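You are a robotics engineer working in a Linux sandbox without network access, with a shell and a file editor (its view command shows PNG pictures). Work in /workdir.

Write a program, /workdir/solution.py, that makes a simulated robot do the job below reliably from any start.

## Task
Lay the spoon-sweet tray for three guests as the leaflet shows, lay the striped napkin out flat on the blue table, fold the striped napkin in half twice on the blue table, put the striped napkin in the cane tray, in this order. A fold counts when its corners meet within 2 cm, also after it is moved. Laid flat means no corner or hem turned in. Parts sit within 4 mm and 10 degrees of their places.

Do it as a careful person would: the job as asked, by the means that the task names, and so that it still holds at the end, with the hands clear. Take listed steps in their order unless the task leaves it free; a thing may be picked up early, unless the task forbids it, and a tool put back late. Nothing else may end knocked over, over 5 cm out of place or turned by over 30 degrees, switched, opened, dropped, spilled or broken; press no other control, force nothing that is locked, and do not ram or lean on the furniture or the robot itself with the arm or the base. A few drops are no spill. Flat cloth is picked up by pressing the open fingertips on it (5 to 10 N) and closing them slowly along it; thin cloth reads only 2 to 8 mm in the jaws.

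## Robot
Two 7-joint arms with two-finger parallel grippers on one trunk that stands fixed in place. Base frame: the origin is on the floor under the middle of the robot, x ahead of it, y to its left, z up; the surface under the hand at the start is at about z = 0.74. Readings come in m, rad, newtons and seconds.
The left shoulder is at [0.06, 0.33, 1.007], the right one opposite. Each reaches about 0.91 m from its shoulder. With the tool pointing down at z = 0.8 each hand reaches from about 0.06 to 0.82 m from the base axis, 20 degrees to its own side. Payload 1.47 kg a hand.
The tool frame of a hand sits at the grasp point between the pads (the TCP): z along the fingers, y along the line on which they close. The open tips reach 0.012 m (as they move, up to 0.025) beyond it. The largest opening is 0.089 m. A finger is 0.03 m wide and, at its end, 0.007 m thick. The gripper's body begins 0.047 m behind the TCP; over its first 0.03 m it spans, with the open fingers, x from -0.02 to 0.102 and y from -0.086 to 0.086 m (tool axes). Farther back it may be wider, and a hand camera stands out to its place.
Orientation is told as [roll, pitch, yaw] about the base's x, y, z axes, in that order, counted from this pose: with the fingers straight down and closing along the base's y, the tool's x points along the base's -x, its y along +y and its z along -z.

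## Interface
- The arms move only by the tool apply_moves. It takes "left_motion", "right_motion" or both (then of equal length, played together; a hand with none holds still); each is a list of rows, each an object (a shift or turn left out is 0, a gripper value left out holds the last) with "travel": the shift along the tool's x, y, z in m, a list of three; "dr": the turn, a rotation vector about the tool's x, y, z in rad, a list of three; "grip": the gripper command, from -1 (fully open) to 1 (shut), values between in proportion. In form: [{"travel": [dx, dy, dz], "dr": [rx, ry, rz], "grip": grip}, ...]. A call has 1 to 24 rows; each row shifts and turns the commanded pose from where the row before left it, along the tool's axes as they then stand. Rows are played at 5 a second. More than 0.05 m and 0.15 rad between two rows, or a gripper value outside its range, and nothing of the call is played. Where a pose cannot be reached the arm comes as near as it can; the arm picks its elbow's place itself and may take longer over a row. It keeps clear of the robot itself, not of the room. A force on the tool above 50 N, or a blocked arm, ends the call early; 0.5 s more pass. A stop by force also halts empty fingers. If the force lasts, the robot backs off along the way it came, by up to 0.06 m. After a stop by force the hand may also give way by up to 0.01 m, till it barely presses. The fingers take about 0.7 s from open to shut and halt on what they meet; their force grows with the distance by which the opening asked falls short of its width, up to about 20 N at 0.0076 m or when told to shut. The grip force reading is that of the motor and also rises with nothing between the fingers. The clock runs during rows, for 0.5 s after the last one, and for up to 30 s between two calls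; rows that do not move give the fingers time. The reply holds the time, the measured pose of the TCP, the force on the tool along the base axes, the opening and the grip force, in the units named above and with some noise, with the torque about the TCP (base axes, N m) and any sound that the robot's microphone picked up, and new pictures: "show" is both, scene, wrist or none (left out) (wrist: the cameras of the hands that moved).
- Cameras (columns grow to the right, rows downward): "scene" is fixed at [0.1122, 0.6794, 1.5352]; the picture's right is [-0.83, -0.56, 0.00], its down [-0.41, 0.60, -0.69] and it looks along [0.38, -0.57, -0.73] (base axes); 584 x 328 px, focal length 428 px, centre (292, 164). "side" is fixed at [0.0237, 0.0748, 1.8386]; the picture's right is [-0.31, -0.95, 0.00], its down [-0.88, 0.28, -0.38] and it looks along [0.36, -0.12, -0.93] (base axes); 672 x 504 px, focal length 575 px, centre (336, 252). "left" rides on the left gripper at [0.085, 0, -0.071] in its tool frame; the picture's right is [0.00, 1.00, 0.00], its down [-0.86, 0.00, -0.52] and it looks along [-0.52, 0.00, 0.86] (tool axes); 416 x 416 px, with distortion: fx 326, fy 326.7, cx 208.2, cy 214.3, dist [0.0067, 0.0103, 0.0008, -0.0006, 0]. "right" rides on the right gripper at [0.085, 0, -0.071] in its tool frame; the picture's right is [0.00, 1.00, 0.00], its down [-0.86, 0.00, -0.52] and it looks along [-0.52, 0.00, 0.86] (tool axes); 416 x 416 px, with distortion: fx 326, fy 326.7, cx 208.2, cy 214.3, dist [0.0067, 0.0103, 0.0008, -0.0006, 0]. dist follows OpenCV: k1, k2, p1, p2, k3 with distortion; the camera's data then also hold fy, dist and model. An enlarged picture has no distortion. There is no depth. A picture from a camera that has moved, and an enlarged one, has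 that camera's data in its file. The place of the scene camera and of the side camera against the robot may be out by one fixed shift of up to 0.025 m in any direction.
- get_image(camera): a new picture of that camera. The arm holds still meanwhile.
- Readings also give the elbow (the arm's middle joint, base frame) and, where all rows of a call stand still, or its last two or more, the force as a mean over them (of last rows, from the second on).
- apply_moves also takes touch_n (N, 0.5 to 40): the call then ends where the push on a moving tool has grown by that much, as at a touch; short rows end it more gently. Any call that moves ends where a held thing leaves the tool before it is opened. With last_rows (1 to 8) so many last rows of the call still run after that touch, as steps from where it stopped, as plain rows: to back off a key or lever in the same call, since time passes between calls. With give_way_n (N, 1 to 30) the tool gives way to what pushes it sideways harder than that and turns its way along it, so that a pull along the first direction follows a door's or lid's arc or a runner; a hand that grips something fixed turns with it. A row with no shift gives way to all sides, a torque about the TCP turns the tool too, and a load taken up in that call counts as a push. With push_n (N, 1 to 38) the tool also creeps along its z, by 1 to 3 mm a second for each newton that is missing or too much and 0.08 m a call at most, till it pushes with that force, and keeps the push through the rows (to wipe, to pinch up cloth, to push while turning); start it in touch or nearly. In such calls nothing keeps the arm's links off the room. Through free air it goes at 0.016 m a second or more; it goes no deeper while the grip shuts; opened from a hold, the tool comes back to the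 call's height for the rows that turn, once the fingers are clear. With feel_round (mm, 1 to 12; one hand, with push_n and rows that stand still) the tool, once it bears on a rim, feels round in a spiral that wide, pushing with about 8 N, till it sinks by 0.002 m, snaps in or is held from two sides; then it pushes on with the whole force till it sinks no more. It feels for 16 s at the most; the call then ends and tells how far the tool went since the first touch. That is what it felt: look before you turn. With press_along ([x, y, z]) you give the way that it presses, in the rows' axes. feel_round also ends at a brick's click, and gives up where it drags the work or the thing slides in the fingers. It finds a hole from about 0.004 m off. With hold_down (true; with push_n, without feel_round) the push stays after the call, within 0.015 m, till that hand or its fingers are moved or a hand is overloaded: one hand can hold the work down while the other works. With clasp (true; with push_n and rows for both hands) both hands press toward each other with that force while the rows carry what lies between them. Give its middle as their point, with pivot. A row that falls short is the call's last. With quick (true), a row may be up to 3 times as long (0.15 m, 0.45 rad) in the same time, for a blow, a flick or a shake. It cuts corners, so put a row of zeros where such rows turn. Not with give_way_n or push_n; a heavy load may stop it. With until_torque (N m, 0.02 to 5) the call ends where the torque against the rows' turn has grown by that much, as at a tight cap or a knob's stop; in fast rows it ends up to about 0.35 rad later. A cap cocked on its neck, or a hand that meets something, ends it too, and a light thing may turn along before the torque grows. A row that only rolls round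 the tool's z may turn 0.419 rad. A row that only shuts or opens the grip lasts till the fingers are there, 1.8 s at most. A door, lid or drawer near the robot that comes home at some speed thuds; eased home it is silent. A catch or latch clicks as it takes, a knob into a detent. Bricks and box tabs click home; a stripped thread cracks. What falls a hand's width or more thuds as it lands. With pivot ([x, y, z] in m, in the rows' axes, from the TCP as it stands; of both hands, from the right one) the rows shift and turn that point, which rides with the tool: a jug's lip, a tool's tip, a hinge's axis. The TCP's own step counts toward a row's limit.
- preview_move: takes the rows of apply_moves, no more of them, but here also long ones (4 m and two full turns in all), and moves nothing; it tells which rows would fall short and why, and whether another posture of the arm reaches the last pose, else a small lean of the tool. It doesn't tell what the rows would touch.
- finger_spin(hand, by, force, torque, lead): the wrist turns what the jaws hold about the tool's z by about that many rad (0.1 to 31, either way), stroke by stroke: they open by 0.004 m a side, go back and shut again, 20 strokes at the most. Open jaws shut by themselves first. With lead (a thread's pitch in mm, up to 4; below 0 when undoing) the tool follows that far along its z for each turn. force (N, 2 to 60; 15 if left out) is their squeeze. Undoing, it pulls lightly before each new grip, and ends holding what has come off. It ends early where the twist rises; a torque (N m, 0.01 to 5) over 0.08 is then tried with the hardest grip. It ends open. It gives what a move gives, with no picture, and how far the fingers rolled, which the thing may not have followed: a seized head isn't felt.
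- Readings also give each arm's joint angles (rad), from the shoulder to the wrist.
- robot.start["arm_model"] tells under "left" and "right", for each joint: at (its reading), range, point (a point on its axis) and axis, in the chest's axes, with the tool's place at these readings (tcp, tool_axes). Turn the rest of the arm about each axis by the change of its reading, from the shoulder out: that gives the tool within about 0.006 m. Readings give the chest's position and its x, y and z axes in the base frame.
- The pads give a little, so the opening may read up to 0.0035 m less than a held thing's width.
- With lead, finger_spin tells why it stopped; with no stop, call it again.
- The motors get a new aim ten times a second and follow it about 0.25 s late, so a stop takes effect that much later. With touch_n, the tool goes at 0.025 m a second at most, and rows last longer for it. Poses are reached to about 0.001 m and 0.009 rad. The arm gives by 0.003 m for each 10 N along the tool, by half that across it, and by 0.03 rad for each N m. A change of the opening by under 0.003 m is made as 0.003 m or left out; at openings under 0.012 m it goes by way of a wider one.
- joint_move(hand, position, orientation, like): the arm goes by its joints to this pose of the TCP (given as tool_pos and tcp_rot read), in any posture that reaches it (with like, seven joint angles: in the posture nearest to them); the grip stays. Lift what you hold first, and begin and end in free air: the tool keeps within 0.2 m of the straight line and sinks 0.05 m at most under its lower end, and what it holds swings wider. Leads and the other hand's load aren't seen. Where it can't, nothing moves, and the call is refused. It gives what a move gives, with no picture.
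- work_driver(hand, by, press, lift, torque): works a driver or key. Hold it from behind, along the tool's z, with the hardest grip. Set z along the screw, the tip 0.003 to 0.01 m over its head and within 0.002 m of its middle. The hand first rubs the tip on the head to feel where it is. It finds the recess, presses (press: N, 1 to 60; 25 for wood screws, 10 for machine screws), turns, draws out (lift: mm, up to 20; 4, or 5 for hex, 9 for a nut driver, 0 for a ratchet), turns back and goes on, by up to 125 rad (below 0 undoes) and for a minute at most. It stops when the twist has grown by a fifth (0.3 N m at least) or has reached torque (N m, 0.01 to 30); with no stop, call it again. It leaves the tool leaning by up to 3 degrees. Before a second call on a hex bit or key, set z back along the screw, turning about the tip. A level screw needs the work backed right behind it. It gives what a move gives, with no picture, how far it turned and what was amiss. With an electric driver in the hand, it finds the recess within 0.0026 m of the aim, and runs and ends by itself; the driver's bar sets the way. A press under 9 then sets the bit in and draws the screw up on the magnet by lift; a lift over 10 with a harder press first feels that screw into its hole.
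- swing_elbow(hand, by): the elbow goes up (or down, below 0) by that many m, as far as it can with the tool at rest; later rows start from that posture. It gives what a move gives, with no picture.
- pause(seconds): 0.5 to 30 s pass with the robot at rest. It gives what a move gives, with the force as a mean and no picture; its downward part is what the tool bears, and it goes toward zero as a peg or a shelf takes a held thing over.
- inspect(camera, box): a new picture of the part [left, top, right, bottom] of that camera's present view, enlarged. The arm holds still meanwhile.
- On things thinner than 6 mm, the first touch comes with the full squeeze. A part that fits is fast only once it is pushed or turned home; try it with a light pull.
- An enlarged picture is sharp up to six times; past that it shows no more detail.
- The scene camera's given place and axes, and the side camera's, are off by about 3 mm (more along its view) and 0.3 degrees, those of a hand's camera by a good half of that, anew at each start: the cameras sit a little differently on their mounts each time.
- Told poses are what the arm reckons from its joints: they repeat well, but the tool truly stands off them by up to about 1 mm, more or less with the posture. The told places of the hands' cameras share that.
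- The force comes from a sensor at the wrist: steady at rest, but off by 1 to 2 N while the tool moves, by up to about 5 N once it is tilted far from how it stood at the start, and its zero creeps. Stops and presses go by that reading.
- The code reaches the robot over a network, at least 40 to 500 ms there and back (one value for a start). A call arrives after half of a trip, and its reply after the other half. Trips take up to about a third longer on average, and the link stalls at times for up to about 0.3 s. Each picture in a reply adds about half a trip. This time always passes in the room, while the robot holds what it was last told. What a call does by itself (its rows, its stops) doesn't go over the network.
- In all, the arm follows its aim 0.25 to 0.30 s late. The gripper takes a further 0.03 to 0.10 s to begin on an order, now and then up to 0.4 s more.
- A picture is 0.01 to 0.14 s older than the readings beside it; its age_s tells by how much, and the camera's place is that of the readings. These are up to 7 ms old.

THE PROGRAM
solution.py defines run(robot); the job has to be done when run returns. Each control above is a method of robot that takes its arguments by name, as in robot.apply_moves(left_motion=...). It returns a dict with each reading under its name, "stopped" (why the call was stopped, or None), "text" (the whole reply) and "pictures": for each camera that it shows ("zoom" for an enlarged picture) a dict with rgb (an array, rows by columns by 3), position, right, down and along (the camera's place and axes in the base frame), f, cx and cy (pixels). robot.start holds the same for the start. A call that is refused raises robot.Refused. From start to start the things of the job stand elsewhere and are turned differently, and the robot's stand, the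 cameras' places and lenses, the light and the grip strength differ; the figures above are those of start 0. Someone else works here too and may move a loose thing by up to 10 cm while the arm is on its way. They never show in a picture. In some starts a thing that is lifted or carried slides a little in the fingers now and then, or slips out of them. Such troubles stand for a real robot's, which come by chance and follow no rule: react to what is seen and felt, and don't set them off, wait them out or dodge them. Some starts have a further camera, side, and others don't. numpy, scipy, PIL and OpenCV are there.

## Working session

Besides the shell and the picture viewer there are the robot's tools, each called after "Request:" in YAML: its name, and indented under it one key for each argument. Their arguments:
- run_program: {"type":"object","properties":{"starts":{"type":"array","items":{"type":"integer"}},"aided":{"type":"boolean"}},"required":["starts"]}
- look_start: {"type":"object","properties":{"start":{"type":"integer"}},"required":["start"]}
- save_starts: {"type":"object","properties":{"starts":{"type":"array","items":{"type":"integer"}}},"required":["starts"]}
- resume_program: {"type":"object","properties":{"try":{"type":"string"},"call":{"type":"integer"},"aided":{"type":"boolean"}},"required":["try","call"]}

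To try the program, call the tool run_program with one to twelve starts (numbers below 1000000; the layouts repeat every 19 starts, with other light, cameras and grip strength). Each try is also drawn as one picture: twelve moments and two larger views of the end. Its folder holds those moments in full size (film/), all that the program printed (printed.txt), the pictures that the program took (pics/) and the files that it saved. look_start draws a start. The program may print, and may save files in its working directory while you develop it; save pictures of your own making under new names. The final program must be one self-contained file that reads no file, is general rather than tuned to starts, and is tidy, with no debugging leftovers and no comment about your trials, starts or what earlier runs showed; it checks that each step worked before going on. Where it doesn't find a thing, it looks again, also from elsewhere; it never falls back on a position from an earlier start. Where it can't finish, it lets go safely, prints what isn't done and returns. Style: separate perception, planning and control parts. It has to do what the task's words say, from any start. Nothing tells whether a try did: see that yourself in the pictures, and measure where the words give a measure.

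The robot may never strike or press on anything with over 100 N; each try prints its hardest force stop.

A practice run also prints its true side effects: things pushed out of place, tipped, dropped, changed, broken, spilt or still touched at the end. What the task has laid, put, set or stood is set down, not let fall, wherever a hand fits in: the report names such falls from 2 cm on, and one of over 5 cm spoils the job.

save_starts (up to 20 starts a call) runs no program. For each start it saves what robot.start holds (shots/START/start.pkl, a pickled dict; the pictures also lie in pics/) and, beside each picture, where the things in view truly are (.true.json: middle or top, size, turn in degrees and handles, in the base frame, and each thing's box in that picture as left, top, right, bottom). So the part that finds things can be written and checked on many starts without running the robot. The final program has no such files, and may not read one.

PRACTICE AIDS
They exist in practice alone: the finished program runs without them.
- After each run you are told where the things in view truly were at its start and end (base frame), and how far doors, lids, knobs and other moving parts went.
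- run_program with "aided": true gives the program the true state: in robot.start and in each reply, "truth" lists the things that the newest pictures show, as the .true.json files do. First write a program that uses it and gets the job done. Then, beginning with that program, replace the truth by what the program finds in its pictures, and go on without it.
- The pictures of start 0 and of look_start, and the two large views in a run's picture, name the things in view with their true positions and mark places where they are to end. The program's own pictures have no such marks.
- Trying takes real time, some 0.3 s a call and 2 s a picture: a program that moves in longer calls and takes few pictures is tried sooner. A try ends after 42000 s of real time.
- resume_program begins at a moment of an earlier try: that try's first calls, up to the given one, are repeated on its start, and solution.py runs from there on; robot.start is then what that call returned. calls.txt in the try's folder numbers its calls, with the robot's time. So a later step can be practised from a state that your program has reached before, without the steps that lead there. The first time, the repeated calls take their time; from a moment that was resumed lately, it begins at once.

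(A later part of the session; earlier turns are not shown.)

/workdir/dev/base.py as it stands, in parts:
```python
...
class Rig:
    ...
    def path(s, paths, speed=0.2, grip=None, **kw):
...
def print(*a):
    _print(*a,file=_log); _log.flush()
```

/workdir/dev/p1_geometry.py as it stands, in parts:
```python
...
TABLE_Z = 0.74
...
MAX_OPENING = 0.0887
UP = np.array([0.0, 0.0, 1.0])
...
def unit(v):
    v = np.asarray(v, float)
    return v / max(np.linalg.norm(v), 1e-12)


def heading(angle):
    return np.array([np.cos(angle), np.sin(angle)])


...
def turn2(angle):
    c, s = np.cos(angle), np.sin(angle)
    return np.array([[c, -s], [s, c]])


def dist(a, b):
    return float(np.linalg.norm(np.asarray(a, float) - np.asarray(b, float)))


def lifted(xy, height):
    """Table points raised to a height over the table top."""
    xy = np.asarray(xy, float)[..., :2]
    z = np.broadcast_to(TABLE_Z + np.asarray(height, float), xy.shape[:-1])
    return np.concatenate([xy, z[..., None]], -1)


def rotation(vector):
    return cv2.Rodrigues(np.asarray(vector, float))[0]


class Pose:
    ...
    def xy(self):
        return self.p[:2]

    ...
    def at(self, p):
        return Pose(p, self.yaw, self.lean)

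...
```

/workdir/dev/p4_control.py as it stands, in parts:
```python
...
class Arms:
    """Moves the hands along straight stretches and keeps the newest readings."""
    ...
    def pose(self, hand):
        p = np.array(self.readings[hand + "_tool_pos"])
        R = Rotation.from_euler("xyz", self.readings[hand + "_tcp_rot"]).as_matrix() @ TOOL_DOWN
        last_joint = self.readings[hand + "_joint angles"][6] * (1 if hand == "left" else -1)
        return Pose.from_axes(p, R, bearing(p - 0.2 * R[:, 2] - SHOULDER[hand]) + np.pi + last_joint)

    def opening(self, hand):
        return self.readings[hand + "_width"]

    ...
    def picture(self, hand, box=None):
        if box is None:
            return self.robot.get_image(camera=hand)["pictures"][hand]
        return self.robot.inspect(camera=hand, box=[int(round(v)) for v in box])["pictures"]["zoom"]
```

View /workdir/v/a.png

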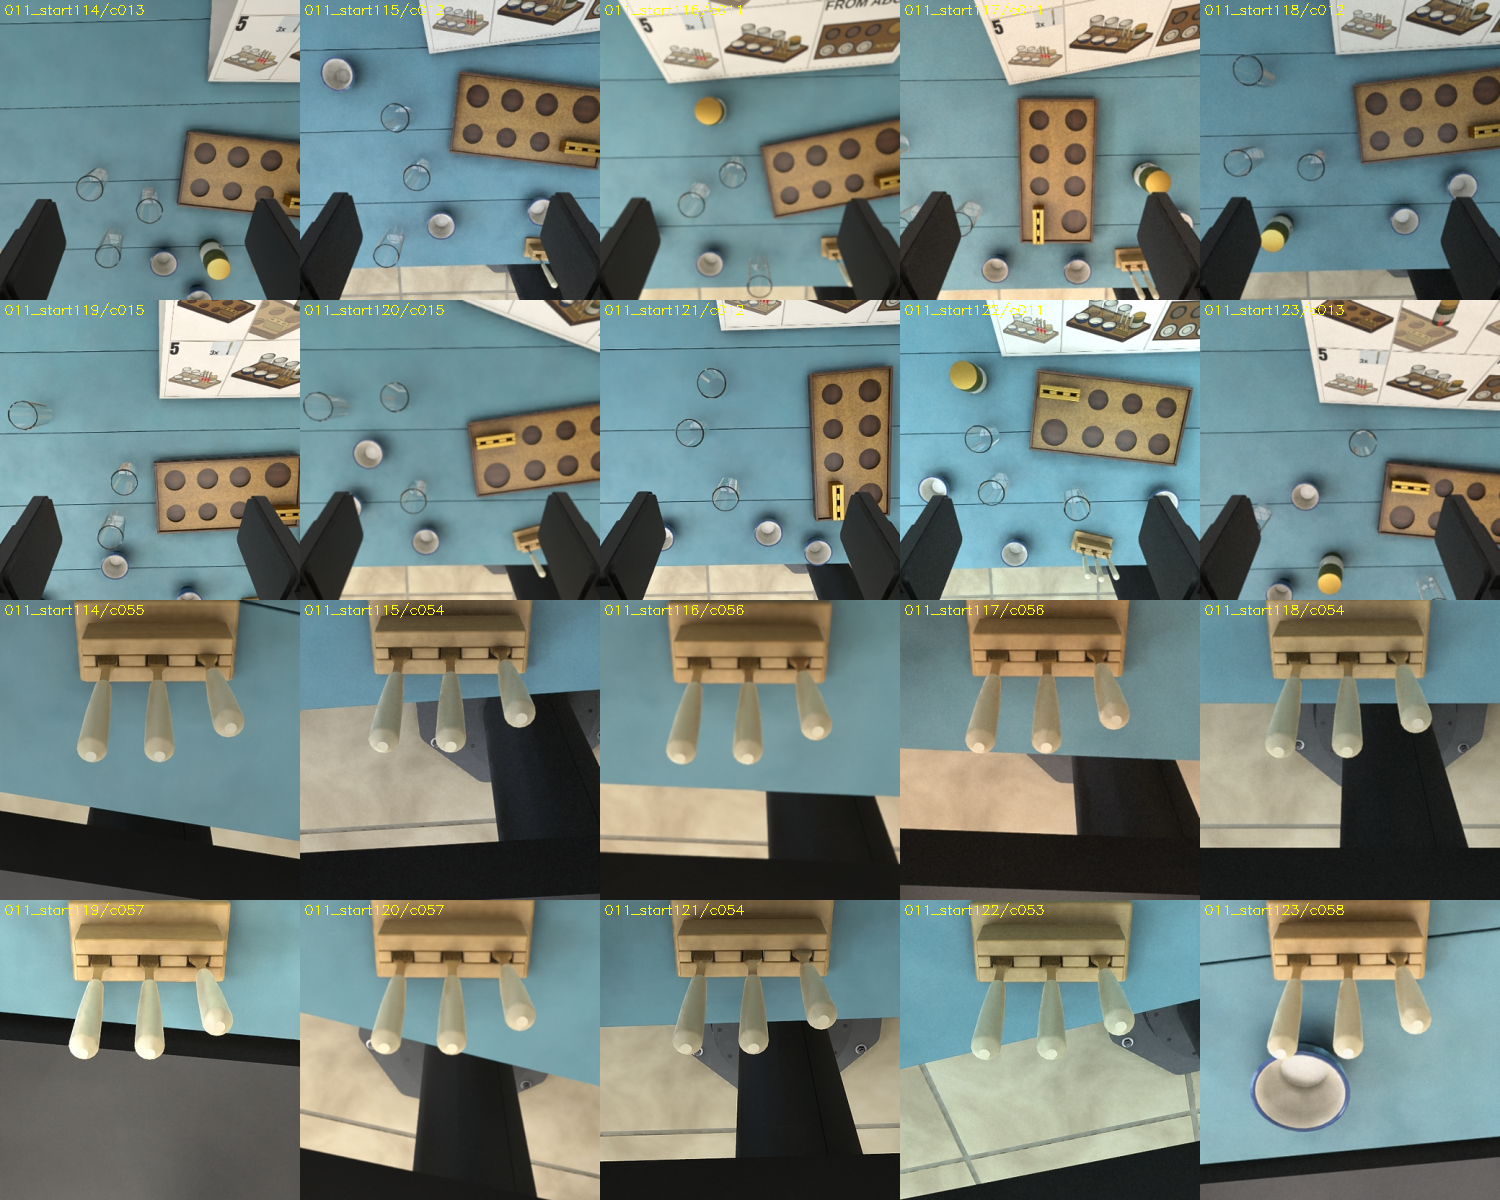

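```bash
cd /workdir; cat > dev/p2_perception.py <<'E'


# ======================================================================================
# Perception
# ======================================================================================

BRIGHTNESS = np.array([1.0, 1.0, 1.0]) / 3
WARMTH = np.array([1.0, 0.0, -1.0])


class View:
    """A hand camera's picture in log colours, with the table's colour as zero."""

    def __init__(self, picture, hand, tool, opening, mount):
        self.picture, self.hand, self.tool = picture, hand, tool
        self.remount(mount)
        rgb = np.log(picture["rgb"].astype(np.float32) + 8)
        self.clear = np.ones(rgb.shape[:2], np.uint8)
        for side in (-1, 1):
            self.hide(tool.p + finger_corners(opening, side) @ tool.R.T)
        blue = (rgb[..., 2] - rgb[..., 0] > 0.15) & (rgb[..., 1] - rgb[..., 0] > 0.1) & (self.clear > 0)
        table = np.median(rgb[blue], 0) if blue.sum() > 300 else np.median(rgb[..., 1]) + np.array([-0.4, 0, 0.07])
        self.colour = (rgb - table).astype(np.float32)

    def remount(self, mount):
        """Corrects the told camera place by a shift and a turn in the camera's own axes."""
        told = np.array([self.picture[axis] for axis in ("right", "down", "along")]).T
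        self.eye = np.array(self.picture["position"]) + told @ mount[:3]
        self.axes = told @ rotation(mount[3:])

    def project(self, points):
        """Pixel columns and rows of points; far outside the picture for points behind the camera."""
        p = self.picture
        local = (np.asarray(points, float) - self.eye) @ self.axes
        depth = np.maximum(local[..., 2], 1e-3)
        x, y = local[..., 0] / depth, local[..., 1] / depth
        k1, k2, p1, p2, _ = p.get("dist", np.zeros(5))
        r2 = np.minimum(x * x + y * y, 1.5)
        gain = 1 + k1 * r2 + k2 * r2 * r2
        x, y = x * gain + 2 * p1 * x * y + p2 * 3 * r2 * 0 + p2 * (r2 + 2 * x * x), y * gain + p1 * (r2 + 2 * y * y) + 2 * p2 * x * y
        uv = np.stack([p["cx"] + p["f"] * x, p["cy"] + p.get("fy", p["f"]) * y], -1) - 0.5
        return np.where(local[..., 2:] > 1e-3, np.clip(uv, -5000, 5000), -5000)

    def hide(self, corners):
        """Marks the part of the picture that a body with these corners covers."""
        corners = corners[(corners - self.eye) @ self.axes[:, 2] > 0.01]
        if len(corners) > 2:
            cv2.fillConvexPoly(self.clear, cv2.convexHull(self.project(corners).round().astype(np.int32)), 0)

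    def sample(self, points):
        """Colours at a two-dimensional array of points, and where they are in sight."""
        uv = self.project(points).astype(np.float32)
        colour = cv2.remap(self.colour, uv, None, cv2.INTER_LINEAR, borderMode=cv2.BORDER_REPLICATE)
        return colour, cv2.remap(self.clear, uv, None, cv2.INTER_NEAREST) > 0


def finger_corners(opening, side):
    tip = tip_length(opening)
    return np.array([[x, side * (opening / 2 + y), tip - z] for x in (-0.017, 0.017)
                     for y, z in ((-0.001, -0.002), (0.009, -0.002), (-0.001, 0.045), (0.03, 0.045))])
E
sed -i 's/ + p2 \* 3 \* r2 \* 0//' dev/p2_perception.py
cat >> dev/p1_geometry.py <<'E'


def tip_length(opening):
    """How far the fingertips reach beyond the TCP."""
    return float(np.interp(opening, [0.0, 0.02, 0.04, 0.05, 0.062, 0.075, MAX_OPENING],
                           [0.0248, 0.025, 0.024, 0.0228, 0.0208, 0.0175, 0.012]))
E
cat > dev/lib.py <<'E'
import glob,pickle,sys,os
_src=''.join(open(f).read() for f in sorted(glob.glob('/workdir/dev/p[0-9]*.py')))
def note(*a): print(*a)
exec(compile(_src,'src','exec'))
np.set_printoptions(precision=4,suppress=True,linewidth=200)
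def load(f,mount=np.zeros(6)):
    p=pickle.load(open(f,'rb')); h=p['camera']
    class R: start=p['readings']
    A=Arms(R); v=View(p,h,A.pose(h),A.opening(h),mount); v.file=f; v.truth=p['truth']; return v
def views(d,mount=np.zeros(6)): return [load(f,mount) for f in sorted(glob.glob(f'/workdir/runs/{d}/c*.pkl'))]
def known(V,name):
    o={}
    for v in V:
        for t in v.truth or []:
            if t['name']==name and 'centre' in t: o[tuple(t['centre'])]=t
    return list(o.values())
def montage(T,cols,out='/workdir/v/a.png'):
    T=list(T)
    while len(T)%cols: T.append(T[0]*0)
    cv2.imwrite(out,np.vstack([np.hstack(T[i:i+cols]) for i in range(0,len(T),cols)])[...,::-1])
def plane(v,o,a,b,ha,hb,res,step=0.01,grid=0.3):
    S,T=np.meshgrid(np.arange(-ha,ha,res),np.arange(hb,-hb,-res))
    uv=v.project(np.array(o)+S[...,None]*np.array(a)+T[...,None]*np.array(b)).astype(np.float32)
    im=cv2.remap(v.picture['rgb'],uv,None,cv2.INTER_CUBIC); ov=im.copy()
    for k in range(-40,41):
        u=int(round((k*step+ha)/res)); w=int(round((hb-k*step)/res)); col=(255,0,0) if k==0 else (255,255,0) if k%5==0 else (255,255,255)
        cv2.line(ov,(u,0),(u,5000),col,1); cv2.line(ov,(0,w),(5000,w),col,1)
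    return cv2.addWeighted(im,1-grid,ov,grid,0)
E
cat > dev/m4.py <<'E'
import sys; sys.path.insert(0,'dev')
from lib import *
P0=np.array([[0.101,0.036,0.0256],[0.025,0.036,0.021],[-0.041,0.036,0.021],[-0.107,0.036,0.021],[0.025,-0.035,0.019],[-0.041,-0.035,0.019],[-0.107,-0.035,0.019]])
th=np.linspace(0,2*np.pi,24,endpoint=False); N=np.stack([np.cos(th),np.sin(th)],-1)
S=[]
for s in range(114,124):
    V=views(f'011_start{s}'); t=known(V,'serving tray')[0]; c0=np.array(t['centre'][:2]); y0=np.radians(t['yaw']); obs=[]
    for v in V[10:16]:
        X=[];K=[]
        for k,(a,b,r) in enumerate(P0):
            rr=r+np.linspace(-0.006,0.006,61); P=lifted(c0+turn2(y0)@[a,b]+rr[None,:,None]*N[:,None],0.012)
            col,ok=v.sample(P); d=ndimage.gaussian_filter1d(np.exp(col[...,0])+np.exp(col[...,1]),2.5,axis=1,order=1); j=d.argmax(1)
            good=ok.all(1)&(d.max(1)>0.03)
            X+=list(P[np.arange(24),j][good]); K+=[k]*good.sum()
        obs.append((v,(np.array(X)-v.eye)@v.axes,np.array(K)))
    S.append((c0,y0,obs))
def res(x):
    z=x[0]; G=x[1:22].reshape(7,3); out=[]
    for i,(c0,y0,obs) in enumerate(S):
        m=x[22+9*i:31+9*i]
        for v,d,K in obs:
            v.remount(m[:6]); D=d@v.axes.T; X=v.eye+D*((TABLE_Z+z-v.eye[2])/D[:,2])[:,None]
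            q=(X[:,:2]-c0-m[6:8])@turn2(y0+m[8]); out.append(np.linalg.norm(q-G[K,:2],axis=1)-G[K,2])
        out.append(m*[0.3,0.3,0.3,.15,.15,.15,1,1,0.1])
    return np.concatenate(out)*1000
x0=np.r_[0.012,P0.ravel(),np.zeros(90)]
s=optimize.least_squares(res,x0,loss='soft_l1',f_scale=0.3,x_scale=0.001,max_nfev=25)
print(s.x[0]); print(s.x[1:22].reshape(7,3)); M=s.x[22:].reshape(10,9); print((M*[1e3,1e3,1e3,57.3,57.3,57.3,1e3,1e3,57.3]).round(2)); print(np.median(abs(s.fun)))
pickle.dump({114+i:(M[i,:6],S[i][0]+M[i,6:8],S[i][1]+M[i,8]) for i in range(10)},open('v/cal.pkl','wb'))
E
time python3 dev/m4.py
```

```text
0.016604680898884037
[[ 0.0998  0.0355  0.0258]
 [ 0.0249  0.0353  0.0211]
 [-0.04    0.035   0.0211]
 [-0.105   0.0349  0.0211]
 [ 0.0251 -0.0346  0.0191]
 [-0.0398 -0.0348  0.0191]
 [-0.1047 -0.035   0.0191]]
[[-1.98 -1.31  1.84 -0.13 -0.19  0.22 -0.63 -0.16  0.19]
 [-0.55  1.3   1.3  -0.23 -0.08  0.    2.11 -0.94 -0.32]
 [ 0.79 -0.67  0.26  0.06 -0.08 -0.19 -0.47 -0.64 -0.5 ]
 [ 0.77  1.99  0.51  0.07 -0.12 -0.03  1.18 -0.37 -0.18]
 [-0.33  0.9   1.82  0.16 -0.11 -0.07 -1.16  1.83  0.41]
 [-0.26 -0.38 -0.13  0.08  0.25 -0.23 -0.53  0.09 -0.08]
 [-0.28  1.72 -0.86  0.12 -0.06 -0.2  -0.35  1.92  0.38]
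 [-1.02  1.25 -0.27 -0.04 -0.2  -0.04  0.75 -1.94 -0.06]
 [-0.32  0.97  0.18  0.09 -0.02 -0.02 -0.99 -0.73  0.05]
 [ 1.31 -0.38 -1.21 -0.12  0.04 -0.01  0.78  1.08  0.08]]
0.15884269028784356
real	0m6.975s
user	0m9.950s
sys	0m0.202s
```

```bash
cd /workdir; cat > dev/m5.py <<'E'
import sys; sys.path.insert(0,'dev')
from lib import *
P0=np.array([[0.1,0.035,0.0258],[0.025,0.035,0.0211],[-0.04,0.035,0.0211],[-0.105,0.035,0.0211],[0.025,-0.035,0.0191],[-0.04,-0.035,0.0191],[-0.105,-0.035,0.0191]])
th=np.linspace(0,2*np.pi,24,endpoint=False); N=np.stack([np.cos(th),np.sin(th)],-1)
L=lambda n,m=np.zeros(6): load(f'runs/010_start0/c{n:03d}.pkl',m)
c0=np.array([0.536,0.117]); y0=np.radians(-98); obs=[]
for v in map(L,(20,22,24,26)):
        X=[];K=[]
        for k,(a,b,r) in enumerate(P0):
            rr=r+np.linspace(-0.006,0.006,61); P=lifted(c0+turn2(y0)@[a,b]+rr[None,:,None]*N[:,None],0.016)
            col,ok=v.sample(P); d=ndimage.gaussian_filter1d(np.exp(col[...,0])+np.exp(col[...,1]),2.5,axis=1,order=1); j=d.argmax(1)
            good=ok.all(1)&(d.max(1)>0.03)
            X+=list(P[np.arange(24),j][good]); K+=[k]*good.sum()
        obs.append((v,(np.array(X)-v.eye)@v.axes,np.array(K)))
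def res(m):
    out=[]
    for v,d,K in obs:
        v.remount(m[:6]); D=d@v.axes.T; X=v.eye+D*((TABLE_Z+0.016-v.eye[2])/D[:,2])[:,None]
        q=(X[:,:2]-c0-m[6:8])@turn2(y0+m[8]); out.append(np.linalg.norm(q-P0[K,:2],axis=1)-P0[K,2])
    return np.concatenate(out+[m*[0.3,0.3,0.3,.15,.15,.15,.1,.1,0.01]])*1000
m=optimize.least_squares(res,np.zeros(9),loss='soft_l1',f_scale=0.3,x_scale=0.001).x; print(m*1000)
pickle.dump(m,open('v/cal0.pkl','wb'))
c=c0+m[6:8]; y=y0+m[8]; ex=np.append(heading(y),0); ey=np.append(heading(y+np.pi/2),0)
o=lifted(c+turn2(y)@[0.1,-0.035],0.042)
T=[plane(L(n,m[:6]),o,ex,ey,0.05,0.03,0.00015,0.005) for n in (43,41,24,20)]
montage(T,2)
def side(n,c,h,hh):
    v=L(n,m[:6]); d=unit(c-v.eye[:2]); return plane(v,lifted(c,h),[d[1],-d[0],0],UP,0.04,hh,0.0002,0.005)
T=[side(32,np.array([0.374,0.199]),0.05,0.065),side(35,np.array([0.361,0.3]),0.05,0.065),side(38,np.array([0.41,0.405]),0.05,0.065)]
v=L(29,m[:6]); e=heading(np.radians(-78)); T.append(plane(v,lifted([0.352,0.067],0.05),np.append(e,0),UP,0.045,0.065,0.0002,0.005))
cv2.imwrite('v/b.png',np.hstack(T)[...,::-1])
print([ (t['centre']) for t in L(35).truth if 'dish' in t['name']], L(35).eye, L(38).eye)
E
python3 dev/m5.py
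```

```text
[ 1.4634  1.4254  1.9013 -3.4257  0.6387  0.5579  2.1182  0.2574  1.2592]
[[0.271, 0.227, 0.756], [0.361, 0.3, 0.756], [0.449, -0.097, 0.756]] [0.3184 0.5301 0.8898] [0.4374 0.6381 0.9108]
```

View /workdir/v/a.png

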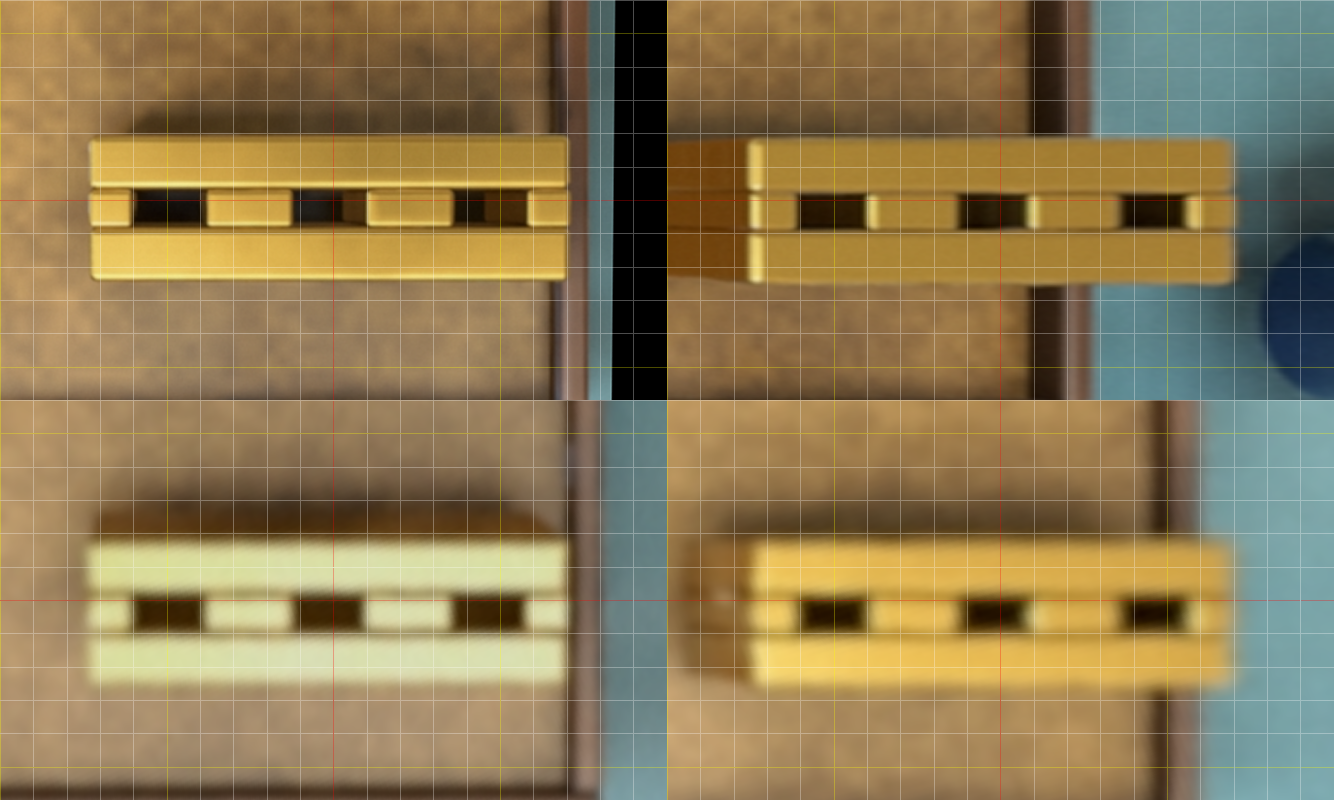

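View /workdir/v/b.png

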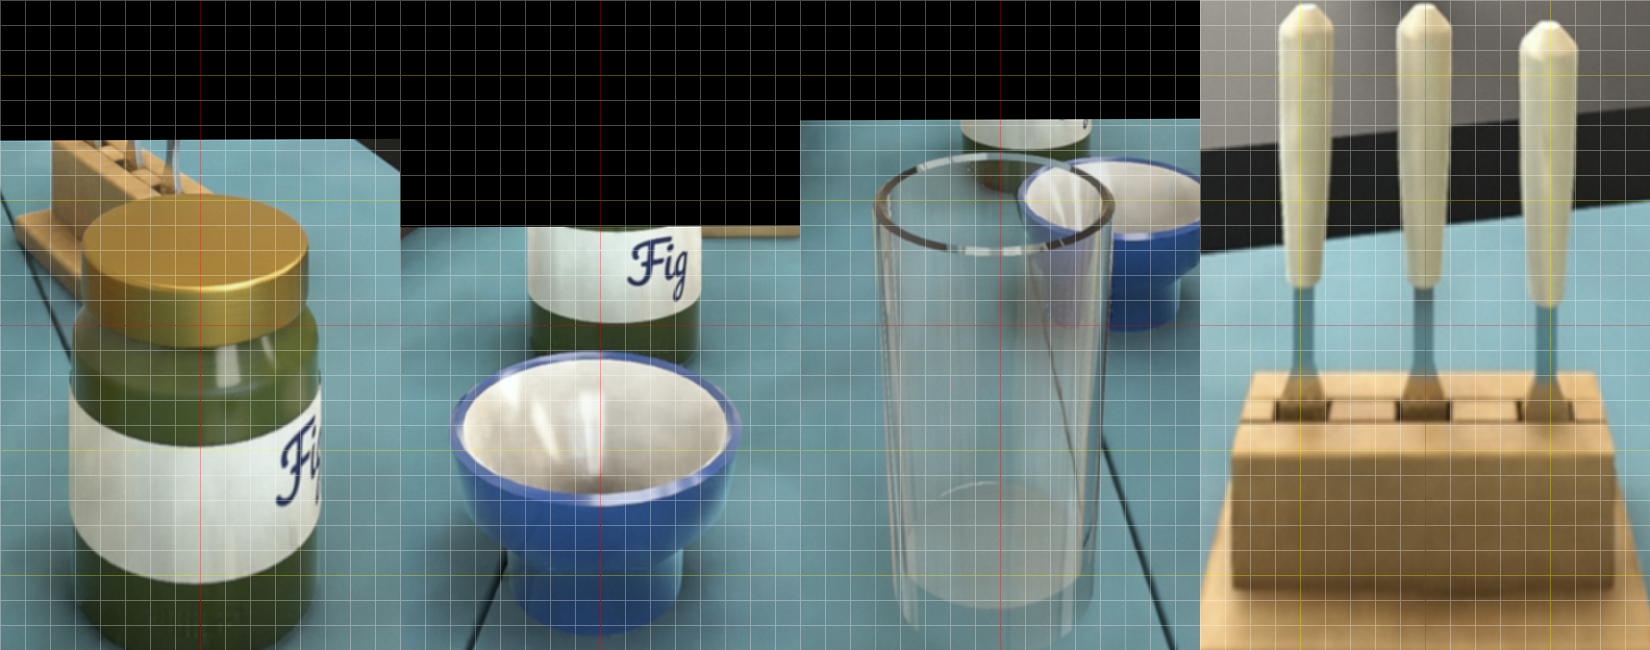

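```bash
cd /workdir
python3 - <<'E'
s=open('/workdir/dev/p2_perception.py').read()
s+='''

@dataclass
class Edge:
    """A level edge of a thing, in the thing's frame. `contrast` weighs the colours so that they rise outward.
    Where the wall under the edge faces the camera, the outline runs along its `foot`."""
    points: np.ndarray
    normals: np.ndarray
    contrast: np.ndarray
    height: float
    foot: float


def rings(circles, contrast, height, foot=None, count=32):
    normals = heading(np.arange(count) * 2 * np.pi / count).T
    return Edge(np.vstack([np.array([x, y]) + r * normals for x, y, r in circles]),
                np.tile(normals, (len(circles), 1)), np.array(contrast), height, height if foot is None else foot)


def frames(centres, half, contrast, height, foot=None, spacing=0.005):
    points, normals = [], []
    for centre, axis, side in itertools.product(centres, (0, 1), (-1, 1)):
        normal = side * np.eye(2)[axis]
        count = max(2, round(2 * half[1 - axis] / spacing))
        for along in np.linspace(-1, 1, count + 2)[1:-1] * half[1 - axis]:
            points.append(np.array(centre) + normal * half[axis] + np.eye(2)[1 - axis] * along)
            normals.append(normal)
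    return Edge(np.array(points), np.array(normals), np.array(contrast), height, height if foot is None else foot)


@dataclass
class Kind:
    """What one kind of thing looks like, and the room it takes: a box with rounded corners."""
    name: str
    edges: list
    half: tuple
    radius: float
    height: float
    period: float = 0.0


@dataclass(eq=False)
class Thing:
    kind: Kind
    xy: np.ndarray
    yaw: float = 0.0
    lift: float = 0.0
    score: float = 0.0

    def outward(self, points):
        """Points of the thing's frame in the base frame."""
        return self.xy + np.asarray(points) @ turn2(self.yaw).T

    def inward(self, points):
        return (np.asarray(points)[..., :2] - self.xy) @ turn2(self.yaw)

    def gap(self, points):
        """Level distance of points from the thing; below zero inside it."""
        over = np.abs(self.inward(points)) - self.kind.half
        return np.linalg.norm(np.maximum(over, 0), axis=-1) + np.minimum(over.max(-1), 0) - self.kind.radius

    def corners(self, margin=0.0):
        around = heading(np.arange(0.5, 12) * np.pi / 6).T
        outline = self.outward(np.sign(around) * self.kind.half + around * (self.kind.radius + margin))
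        return np.vstack([lifted(outline, self.lift + h) for h in (0.0, self.kind.height + margin)])


CORK_TOP, POCKET_FLOOR, RACK_TOP = 0.016, 0.008, 0.042
POCKETS = {"jar": [(0.1, 0.035)],
           "glass": [(x, 0.035) for x in (0.025, -0.04, -0.105)],
           "dish": [(x, -0.035) for x in (0.025, -0.04, -0.105)]}
POCKET_RADIUS = {"jar": 0.0258, "glass": 0.0211, "dish": 0.0191}
SLOTS = [(-0.024, 0.0), (0.0, 0.0), (0.024, 0.0)]
RACK_AT = np.array([0.1, -0.036])
LIGHTER, COOLER = np.array([0.5, 0.5, 0.0]), np.array([-0.7, 0.0, 0.7])

TRAY = Kind("serving tray",
            [rings([(*xy, POCKET_RADIUS[name]) for name in POCKETS for xy in POCKETS[name]], LIGHTER, CORK_TOP, count=20),
             frames([(0, 0)], (0.145, 0.075), COOLER, 0.022, 0.0, spacing=0.012),
             frames(RACK_AT + SLOTS, (0.0055, 0.00275), LIGHTER, RACK_TOP, spacing=0.004)],
            (0.145, 0.075), 0.0, 0.022, 2 * np.pi)
JAR = Kind("jar", [rings([(0, 0, 0.0225)], (-0.7, 0.0, 0.35), 0.068, 0.056)], (0, 0), 0.0245, 0.068)
GLASS = Kind("glass", [rings([(0, 0, 0.0218)], -LIGHTER, 0.075), rings([(0, 0, 0.0242)], LIGHTER, 0.075)],
             (0, 0), 0.024, 0.075)
DISH = Kind("dish", [rings([(0, 0, 0.0265)], COOLER, 0.032), rings([(0, 0, 0.029)], (0.0, 1.0, -0.5), 0.032)],
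            (0, 0), 0.029, 0.032)
BLOCK = Kind("fork block", [frames([(0, 0)], (0.042, 0.022), COOLER, 0.008, 0.0, spacing=0.003)],
             (0.042, 0.022), 0.0, 0.034, np.pi)
BASKET = Kind("cane tray", [frames([(0, 0)], (0.095, 0.095), COOLER, 0.022, 0.0, spacing=0.008)],
              (0.095, 0.095), 0.0, 0.022, np.pi / 2)


class Grid:
    """Square cells over a part of the table; rows run along x."""

    def __init__(self, low, high, cell):
        self.low, self.cell = np.array(low, float), cell
        self.shape = tuple(np.ceil((np.array(high) - low) / cell).astype(int))
        self.xy = self.low + np.moveaxis(np.indices(self.shape), 0, -1) * cell

    @staticmethod
    def around(xy, reach, cell):
        return Grid(np.array(xy) - reach, np.array(xy) + reach, cell)

    def read(self, layer, points):
        index = np.clip(np.round((np.asarray(points)[..., :2] - self.low) / self.cell).astype(int), 0, np.array(self.shape) - 1)
        return layer[index[..., 0], index[..., 1]]


def edge_field(views, grid, edge, lift):
    """The direction of an edge's colour step at each cell, as the mean over the views that see the cell."""
    total, count = np.zeros(grid.shape + (2,), np.float32), np.zeros(grid.shape, np.float32)
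    for view in views:
        colour, seen = view.sample(lifted(grid.xy, lift + edge.height))
        shade = (colour @ edge.contrast).astype(np.float32)
        step = np.stack([cv2.Sobel(shade, -1, 0, 1), cv2.Sobel(shade, -1, 1, 0)], -1) / 4
        seen = cv2.erode(seen.astype(np.uint8), None)
        total += step * (seen / np.sqrt((step ** 2).sum(-1) + 0.12 ** 2))[..., None]
        count += seen
    return total / np.maximum(count, 1)[..., None]


def candidates(views, kind, grid, count, yaws=None, lift=0.0):
    """The places where a kind's edges match best, best first."""
    edges = kind.edges[:2]
    size = max(np.linalg.norm(edge.points, axis=1).max() for edge in edges)
    if yaws is None:
        yaws = np.arange(0, max(kind.period, 1e-6), 1.5 * grid.cell / size)
    fields = [edge_field(views, grid, edge, lift) for edge in edges]
    middle = int(size / grid.cell) + 2
    best, best_yaw = np.full(grid.shape, -1.0), np.zeros(grid.shape)
    for yaw in yaws:
        score = 0
        for edge, steps in zip(edges, fields):
            cells = np.round(edge.points @ turn2(yaw).T / grid.cell).astype(int) + middle
            for axis in (0, 1):
                kernel = np.zeros((2 * middle + 1,) * 2, np.float32)
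                np.add.at(kernel, tuple(cells.T), edge.normals @ turn2(yaw)[axis] / len(cells) / len(edges))
                score = score + cv2.filter2D(steps[..., axis], -1, kernel, borderType=cv2.BORDER_CONSTANT)
        best_yaw[score > best] = yaw
        best = np.maximum(best, score)
    found = []
    for _ in range(count):
        cell = np.unravel_index(best.argmax(), grid.shape)
        found.append(Thing(kind, grid.xy[cell], best_yaw[cell], lift, best[cell]))
        best[found[-1].gap(grid.xy) < 0.01] = -1
    return found


def sight_edges(view, thing, reach):
    """Looks for the thing's edges within reach of where they should be.
    Gives the model's points, normals and heights, the rays on which they were found, and how many are in sight."""
    offsets = np.linspace(-reach, reach, 33)
    blur = 0.6 * dist(view.eye, lifted(thing.xy, thing.lift)) / view.picture["f"] / (offsets[1] - offsets[0])
    columns, in_sight = [], 0
    for edge in thing.kind.edges:
        points, normals = thing.outward(edge.points), edge.normals @ turn2(thing.yaw).T
        heights = thing.lift + np.where(((view.eye[:2] - points) * normals).sum(1) > 0, edge.foot, edge.height)
        line = lifted(points[:, None] + offsets[:, None] * normals[:, None], heights[:, None])
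        colour, seen = view.sample(line)
        step = ndimage.gaussian_filter1d(colour @ edge.contrast, max(blur, 0.7), axis=1, order=1, mode="nearest")
        peak, rows = step.argmax(1), np.arange(len(points))
        good = seen.all(1) & (peak > 0) & (peak < len(offsets) - 1) & (step[rows, peak] * max(blur, 0.7) > 0.015)
        columns.append([a[good] for a in (edge.points, edge.normals, heights, (line[rows, peak] - view.eye) @ view.axes)])
        in_sight += seen.all(1).sum()
    return [np.concatenate(parts) for parts in zip(*columns)], in_sight


def misfit(view, sighting, thing):
    """How far the sighted edges lie outside the thing's, in pixels."""
    points, normals, heights, rays = sighting
    rays = rays @ view.axes.T
    rays = rays * ((TABLE_Z + heights - view.eye[2]) / rays[:, 2])[:, None]
    off = ((thing.inward(view.eye + rays) - points) * normals).sum(1)
    return off * view.picture["f"] / np.linalg.norm(rays, axis=1)


def fit(views, guess, reaches=(0.006, 0.003, 0.002), mount=None):
    """Moves a thing onto its edges in the views; its score is the share of the edge points in sight that agree.
    With `mount`, the camera's correction is fitted along with it, in place."""
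    def placed(x):
        return Thing(guess.kind, guess.xy + x[:2], guess.yaw + x[2] * (guess.kind.period > 0), guess.lift)

    def residuals(x):
        if mount is not None:
            mount[:] = x[3:]
            for view in views:
                view.remount(mount)
        return np.concatenate([misfit(view, s, placed(x)) for view, (s, _) in zip(views, sightings)] + [x * prior])

    x = np.concatenate([np.zeros(3), [] if mount is None else mount])
    prior = np.array([20, 20, 2, 400, 400, 400, 200, 200, 200])[:len(x)]
    for reach in reaches:
        sightings = [sight_edges(view, placed(x), reach) for view in views]
        x = optimize.least_squares(residuals, x, loss="cauchy", f_scale=max(0.6, 200 * reach), x_scale=0.001).x
    thing = placed(x)
    agreeing = (np.abs(residuals(x)[:-len(x)]) < 1.5).sum()
    thing.score = agreeing / max(sum(n for _, n in sightings), 0.4 * sum(len(e.points) for e in guess.kind.edges))
    return thing
'''
open('/workdir/dev/p2_perception.py','w').write(s)
E
cat > dev/t1.py <<'E'
import sys,time; sys.path.insert(0,'dev')
from lib import *
K=[(TRAY,'serving tray',1,0.003),(BASKET,'cane tray',1,0.003),(BLOCK,'fork block',1,0.002),(JAR,'fig sweet jar',1,0.0015),(DISH,'sweet dish',3,0.0015),(GLASS,'guest glass',3,0.0015)]
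for s in range(114,124):
    V=views(f'011_start{s}'); line=f'{s} '
    for kind,name,n,cell in K:
        t0=time.time(); T=known(V,name)
        C=candidates(V[:10],kind,Grid((0.14,-0.72),(0.95,0.8),cell),n+1); C2=[fit(V[:10],c) for c in C]
        err=[min([dist(c.xy,t['centre'][:2]) for t in T] or [0])*1000 for c in C2]
        line+='| %s '%name[-5:]+' '.join('%.2f/%.2f(%.0f)'%(a.score,b.score,e) for a,b,e in zip(C,C2,err))+' '
    print(line,flush=True)
E
time python3 dev/t1.py
```

```text
114 |  tray 0.90/0.90(4) 0.25/0.39(299) |  tray 0.91/1.00(2) 0.43/0.50(521) | block 0.79/0.83(5) 0.50/0.42(498) | t jar 0.90/0.85(6) 0.43/0.60(99) |  dish 0.44/0.84(5) 0.38/0.67(1) 0.37/0.78(6) 0.30/0.58(299) | glass 0.56/0.84(4) 0.40/0.81(3) 0.37/0.81(5) 0.22/0.45(379) 
115 |  tray 0.93/0.94(6) 0.22/0.34(188) |  tray 0.91/1.00(3) 0.42/0.29(501) | block 0.78/0.89(4) 0.59/0.63(402) | t jar 0.79/0.88(4) 0.40/0.44(482) |  dish 0.62/0.91(4) 0.53/0.87(5) 0.50/0.86(5) 0.32/0.62(369) | glass 0.81/0.98(5) 0.80/0.98(5) 0.70/0.98(4) 0.34/0.72(448) 
116 |  tray 0.93/0.94(2) 0.27/0.33(182) |  tray 0.90/1.00(2) 0.42/0.49(622) | block 0.79/0.86(4) 0.58/0.61(425) | t jar 0.93/0.92(4) 0.45/0.62(516) |  dish 0.41/0.82(3) 0.37/0.72(3) 0.34/0.48(280) 0.32/0.73(3) | glass 0.69/0.97(3) 0.64/0.96(3) 0.56/0.99(3) 0.25/0.55(347) 
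117 |  tray 0.93/1.00(2) 0.23/0.44(208) |  tray 0.90/1.00(2) 0.45/0.65(785) | block 0.78/0.93(1) 0.58/0.61(430) | t jar 0.93/0.81(2) 0.37/0.54(300) |  dish 0.54/0.86(2) 0.52/0.86(2) 0.51/0.87(2) 0.36/0.55(257) | glass 0.85/1.00(2) 0.77/0.96(3) 0.72/0.97(3) 0.26/0.58(511) 
118 |  tray 0.92/1.00(2) 0.23/0.51(220) |  tray 0.88/1.00(1) 0.39/0.34(663) | block 0.80/0.94(3) 0.52/0.72(244) | t jar 0.95/0.87(3) 0.40/0.56(304) |  dish 0.52/0.91(2) 0.47/0.87(3) 0.46/0.84(0) 0.27/0.58(299) | glass 0.70/0.95(2) 0.68/0.97(2) 0.63/0.96(2) 0.30/0.62(405) 
119 |  tray 0.92/0.96(2) 0.25/0.39(169) |  tray 0.89/1.00(2) 0.42/0.57(608) | block 0.79/0.91(2) 0.59/0.54(342) | t jar 0.89/0.87(3) 0.70/0.71(492) |  dish 0.72/0.88(3) 0.62/0.91(3) 0.61/0.88(3) 0.29/0.53(170) | glass 0.77/0.96(4) 0.76/0.96(3) 0.70/0.96(3) 0.21/0.50(254) 
120 |  tray 0.92/0.95(1) 0.24/0.50(275) |  tray 0.89/1.00(5) 0.42/0.49(651) | block 0.77/0.95(1) 0.60/0.73(246) | t jar 0.68/0.88(4) 0.40/0.59(854) |  dish 0.51/0.85(1) 0.46/0.85(2) 0.43/0.83(1) 0.27/0.44(503) | glass 0.75/0.97(1) 0.73/0.98(1) 0.71/0.95(1) 0.23/0.43(470) 
121 |  tray 0.90/0.90(5) 0.23/0.27(652) |  tray 0.90/1.00(2) 0.42/0.43(549) | block 0.76/0.89(4) 0.63/0.65(397) | t jar 0.77/0.87(4) 0.39/0.59(849) |  dish 0.61/0.94(5) 0.47/0.81(4) 0.44/0.82(4) 0.32/0.47(449) | glass 0.77/0.98(4) 0.75/0.98(4) 0.71/0.98(4) 0.30/0.68(461) 
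122 |  tray 0.93/1.00(2) 0.26/0.33(203) |  tray 0.92/0.99(0) 0.40/0.43(516) | block 0.82/0.95(2) 0.57/0.58(466) | t jar 0.95/0.92(3) 0.34/0.59(440) |  dish 0.68/0.92(3) 0.67/0.91(2) 0.65/0.91(2) 0.28/0.66(336) | glass 0.86/0.98(2) 0.84/0.98(3) 0.78/0.97(2) 0.30/0.62(350) 
123 |  tray 0.92/1.00(3) 0.27/0.36(268) |  tray 0.91/1.00(1) 0.41/0.46(632) | block 0.77/0.94(3) 0.56/0.56(291) | t jar 0.91/0.78(3) 0.42/0.50(323) |  dish 0.54/0.81(3) 0.50/0.85(3) 0.43/0.80(3) 0.29/0.47(385) | glass 0.75/0.98(3) 0.70/0.98(3) 0.68/0.98(3) 0.21/0.56(363) 
real	1m49.742s
user	1m47.626s
sys	0m4.402s
```

```bash
cd /workdir; python3 - <<'E'
s=open('/workdir/dev/p2_perception.py').read()
a=s.index('TRAY = Kind('); b=s.index('class Grid:')
s=s[:a]+'''TRAY = Kind("serving tray", (0.145, 0.075), 0.0, 0.022, (0.5, 3.0), 2 * np.pi,
            [rings([(*xy, POCKET_RADIUS[name]) for name in POCKETS for xy in POCKETS[name]], LIGHTER, CORK_TOP, count=20),
             frames([(0, 0)], (0.145, 0.075), COOLER, 0.022, 0.0, spacing=0.012),
             frames(RACK_AT + SLOTS, (0.0055, 0.00275), LIGHTER, RACK_TOP, spacing=0.004)])
JAR = Kind("jar", (0, 0), 0.0245, 0.068, (0.7, 3.0), 0.0, [rings([(0, 0, 0.0225)], (-0.7, 0.0, 0.35), 0.068, 0.056)])
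GLASS = Kind("glass", (0, 0), 0.024, 0.075, (-0.25, 0.4), 0.0,
             [rings([(0, 0, 0.0218)], -LIGHTER, 0.075), rings([(0, 0, 0.0242)], LIGHTER, 0.075)])
DISH = Kind("dish", (0, 0), 0.029, 0.032, (0.22, 0.95), 0.0, [rings([(0, 0, 0.0265)], (-0.9, -0.3, 0.5), 0.032)])
BLOCK = Kind("fork block", (0.042, 0.022), 0.0, 0.034, (0.6, 3.0), np.pi,
             [frames([(0, 0)], (0.042, 0.022), COOLER, 0.008, 0.0, spacing=0.003)])
BASKET = Kind("cane tray", (0.095, 0.095), 0.0, 0.022, (0.35, 3.0), np.pi / 2,
              [frames([(0, 0)], (0.095, 0.095), COOLER, 0.022, 0.0, spacing=0.008)])
LEAFLET = Kind("leaflet", (0.1, 0.21), 0.0, 0.0, (0.25, 3.0), 2 * np.pi,
               [Edge(np.array([(-0.1, y) for y in np.linspace(-0.205, 0.205, 60)]), np.tile((-1.0, 0.0), (60, 1)),
                     np.array([-0.2, -0.4, -0.4]), 0.002, 0.002)])


'''+s[b:]
s=s.replace('''    name: str
    edges: list
    half: tuple
    radius: float
    height: float
    period: float = 0.0
''','''    name: str
    half: tuple
    radius: float
    height: float
    warmth: tuple = (0.0, 0.0)
    period: float = 0.0
    edges: list = field(default_factory=list)
''')
s+='''

def colour_share(views, thing):
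    """The share of a thing's top that has its kind's colour."""
    spots = np.moveaxis(np.mgrid[-1:1:7j, -1:1:7j], 0, -1) * (0.8 * np.array(thing.kind.half) + 0.55 * thing.kind.radius)
    samples = [view.sample(lifted(thing.outward(spots), thing.lift + thing.kind.height)) for view in views]
    warmth = np.concatenate([colour[seen] @ WARMTH for colour, seen in samples])
    low, high = thing.kind.warmth
    return float(((warmth > low) & (warmth < high)).sum() / max(len(warmth), 1))
'''
open('/workdir/dev/p2_perception.py','w').write(s)
E
cat > dev/t1.py <<'E'
import sys,time; sys.path.insert(0,'dev')
from lib import *
K=[(LEAFLET,'leaflet',1,0.004),(BLOCK,'fork block',1,0.002),(JAR,'fig sweet jar',1,0.002),(DISH,'sweet dish',3,0.002),(GLASS,'guest glass',3,0.0015)]
for s in map(int,sys.argv[1:]):
    V=views(f'011_start{s}'); line=f'{s} '
    for kind,name,n,cell in K:
        t0=time.time(); T=known(V,name)
        C=candidates(V[:10],kind,Grid((0.14,-0.72),(1.0,0.8),cell),n+1,np.arange(-0.7,0.7,0.02) if kind is LEAFLET else None); C2=[fit(V[:10],c) for c in C]
        err=[min([dist(c.xy,t['centre'][:2]) for t in T] or [0])*1000 for c in C2]
        line+='| %s '%name[-5:]+' '.join('%.2f/%.2f/%.1f(%.0f)'%(a.score,b.score,colour_share(V[:10],b),e) for a,b,e in zip(C,C2,err))+' '
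        if kind is LEAFLET: line+=str(C[0].xy)+'%.0f'%np.degrees(C[0].yaw)
    print(line,flush=True)
E
export OMP_NUM_THREADS=1; (python3 dev/t1.py 114 115 116 117 118 > v/o1 & python3 dev/t1.py 119 120 121 122 123 > v/o2; wait); cat v/o1 v/o2
```

```text
114 | aflet 0.97/1.00/1.0(3) 0.92/0.96/0.0(515) [ 0.812 -0.004]-2| block 0.79/0.83/0.8(5) 0.50/0.42/0.4(498) | t jar 0.92/0.85/1.0(6) 0.44/0.56/0.0(165) |  dish 0.89/0.97/1.0(5) 0.86/0.94/1.0(6) 0.73/0.85/1.0(1) 0.55/0.69/1.0(540) | glass 0.56/0.84/1.0(4) 0.40/0.81/1.0(3) 0.37/0.81/1.0(5) 0.22/0.45/0.0(379) 
115 | aflet 0.97/1.00/1.0(8) 0.94/1.00/0.0(485) [0.892 0.156]6| block 0.78/0.89/0.8(4) 0.59/0.63/0.5(402) | t jar 0.86/0.72/1.0(4) 0.43/0.56/0.0(843) |  dish 0.97/1.00/1.0(4) 0.94/0.98/1.0(5) 0.93/1.00/1.0(5) 0.61/0.69/0.4(198) | glass 0.81/0.98/1.0(5) 0.80/0.98/1.0(5) 0.70/0.98/1.0(4) 0.34/0.72/0.0(448) 
116 | aflet 0.94/0.91/1.0(11) 0.86/0.97/0.0(709) [0.832 0.28 ]5| block 0.79/0.86/0.8(4) 0.58/0.61/0.4(425) | t jar 0.95/0.92/1.0(4) 0.43/0.30/0.9(862) |  dish 0.96/1.00/1.0(3) 0.95/1.00/1.0(3) 0.87/0.88/1.0(3) 0.76/0.74/0.2(281) | glass 0.69/0.97/1.0(3) 0.64/0.96/1.0(3) 0.56/0.99/0.8(3) 0.25/0.55/0.1(347) 
117 | aflet 0.97/1.00/1.0(6) 0.88/0.87/0.5(557) [0.852 0.204]9| block 0.78/0.93/0.7(1) 0.58/0.61/0.4(430) | t jar 0.95/0.81/1.0(2) 0.58/0.54/0.0(492) |  dish 0.97/1.00/1.0(2) 0.96/1.00/1.0(2) 0.95/1.00/1.0(3) 0.47/0.45/1.0(171) | glass 0.85/1.00/1.0(2) 0.77/0.96/1.0(3) 0.72/0.97/1.0(3) 0.26/0.58/0.0(511) 
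118 | aflet 0.96/1.00/1.0(4) 0.95/1.00/0.0(604) [0.88 0.14]2| block 0.80/0.94/0.8(3) 0.52/0.72/1.0(244) | t jar 0.96/0.86/1.0(3) 0.46/0.59/0.0(324) |  dish 0.97/1.00/1.0(2) 0.96/0.99/1.0(3) 0.88/0.97/1.0(0) 0.53/0.59/1.0(530) | glass 0.70/0.95/1.0(2) 0.68/0.97/1.0(2) 0.63/0.96/1.0(2) 0.30/0.62/0.0(405) 
119 | aflet 1.00/1.00/0.3(594) 0.96/1.00/0.0(459) [ 0.284 -0.228]0| block 0.79/0.91/0.8(2) 0.59/0.54/0.4(342) | t jar 0.90/0.86/1.0(3) 0.75/0.71/0.0(492) |  dish 0.97/1.00/1.0(3) 0.97/1.00/1.0(3) 0.96/1.00/1.0(3) 0.47/0.67/0.6(272) | glass 0.77/0.96/1.0(4) 0.76/0.96/1.0(3) 0.70/0.96/1.0(3) 0.21/0.50/0.2(254) 
120 | aflet 0.91/0.98/1.0(16) 0.90/1.00/0.0(352) [0.884 0.072]-19| block 0.77/0.95/0.8(1) 0.60/0.73/1.0(246) | t jar 0.74/0.88/1.0(4) 0.44/0.56/0.0(817) |  dish 0.96/1.00/1.0(2) 0.96/1.00/1.0(2) 0.95/1.00/1.0(1) 0.61/0.78/0.4(443) | glass 0.75/0.97/1.0(1) 0.73/0.98/1.0(1) 0.71/0.95/1.0(1) 0.23/0.43/0.1(470) 
121 | aflet 0.93/0.99/0.0(311) 0.92/1.00/0.0(651) [0.736 0.42 ]0| block 0.76/0.89/0.9(4) 0.63/0.65/0.4(397) | t jar 0.88/0.87/1.0(4) 0.41/0.47/0.0(855) |  dish 0.94/0.99/1.0(5) 0.83/0.90/1.0(4) 0.77/0.87/1.0(4) 0.57/0.65/0.4(265) | glass 0.77/0.98/1.0(4) 0.75/0.98/1.0(4) 0.71/0.98/1.0(4) 0.30/0.68/0.0(461) 
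122 | aflet 0.97/1.00/1.0(4) 0.94/0.98/0.1(485) [0.872 0.196]0| block 0.82/0.95/0.8(2) 0.57/0.58/0.3(466) | t jar 0.97/0.91/1.0(3) 0.41/0.56/1.0(440) |  dish 0.98/1.00/1.0(3) 0.97/1.00/1.0(2) 0.94/1.00/1.0(2) 0.63/0.75/0.2(226) | glass 0.86/0.98/1.0(2) 0.84/0.98/1.0(3) 0.78/0.97/1.0(2) 0.30/0.62/0.0(350) 
123 | aflet 1.00/1.00/0.1(519) 1.00/1.00/0.2(486) [ 0.284 -0.028]0| block 0.77/0.94/0.7(3) 0.56/0.56/0.9(291) | t jar 0.94/0.78/0.9(3) 0.45/0.50/0.0(323) |  dish 0.96/1.00/1.0(3) 0.95/1.00/1.0(3) 0.89/0.95/1.0(3) 0.52/0.50/1.0(321) | glass 0.75/0.98/1.0(3) 0.70/0.98/1.0(3) 0.68/0.98/1.0(3) 0.21/0.56/0.1(363) 
```

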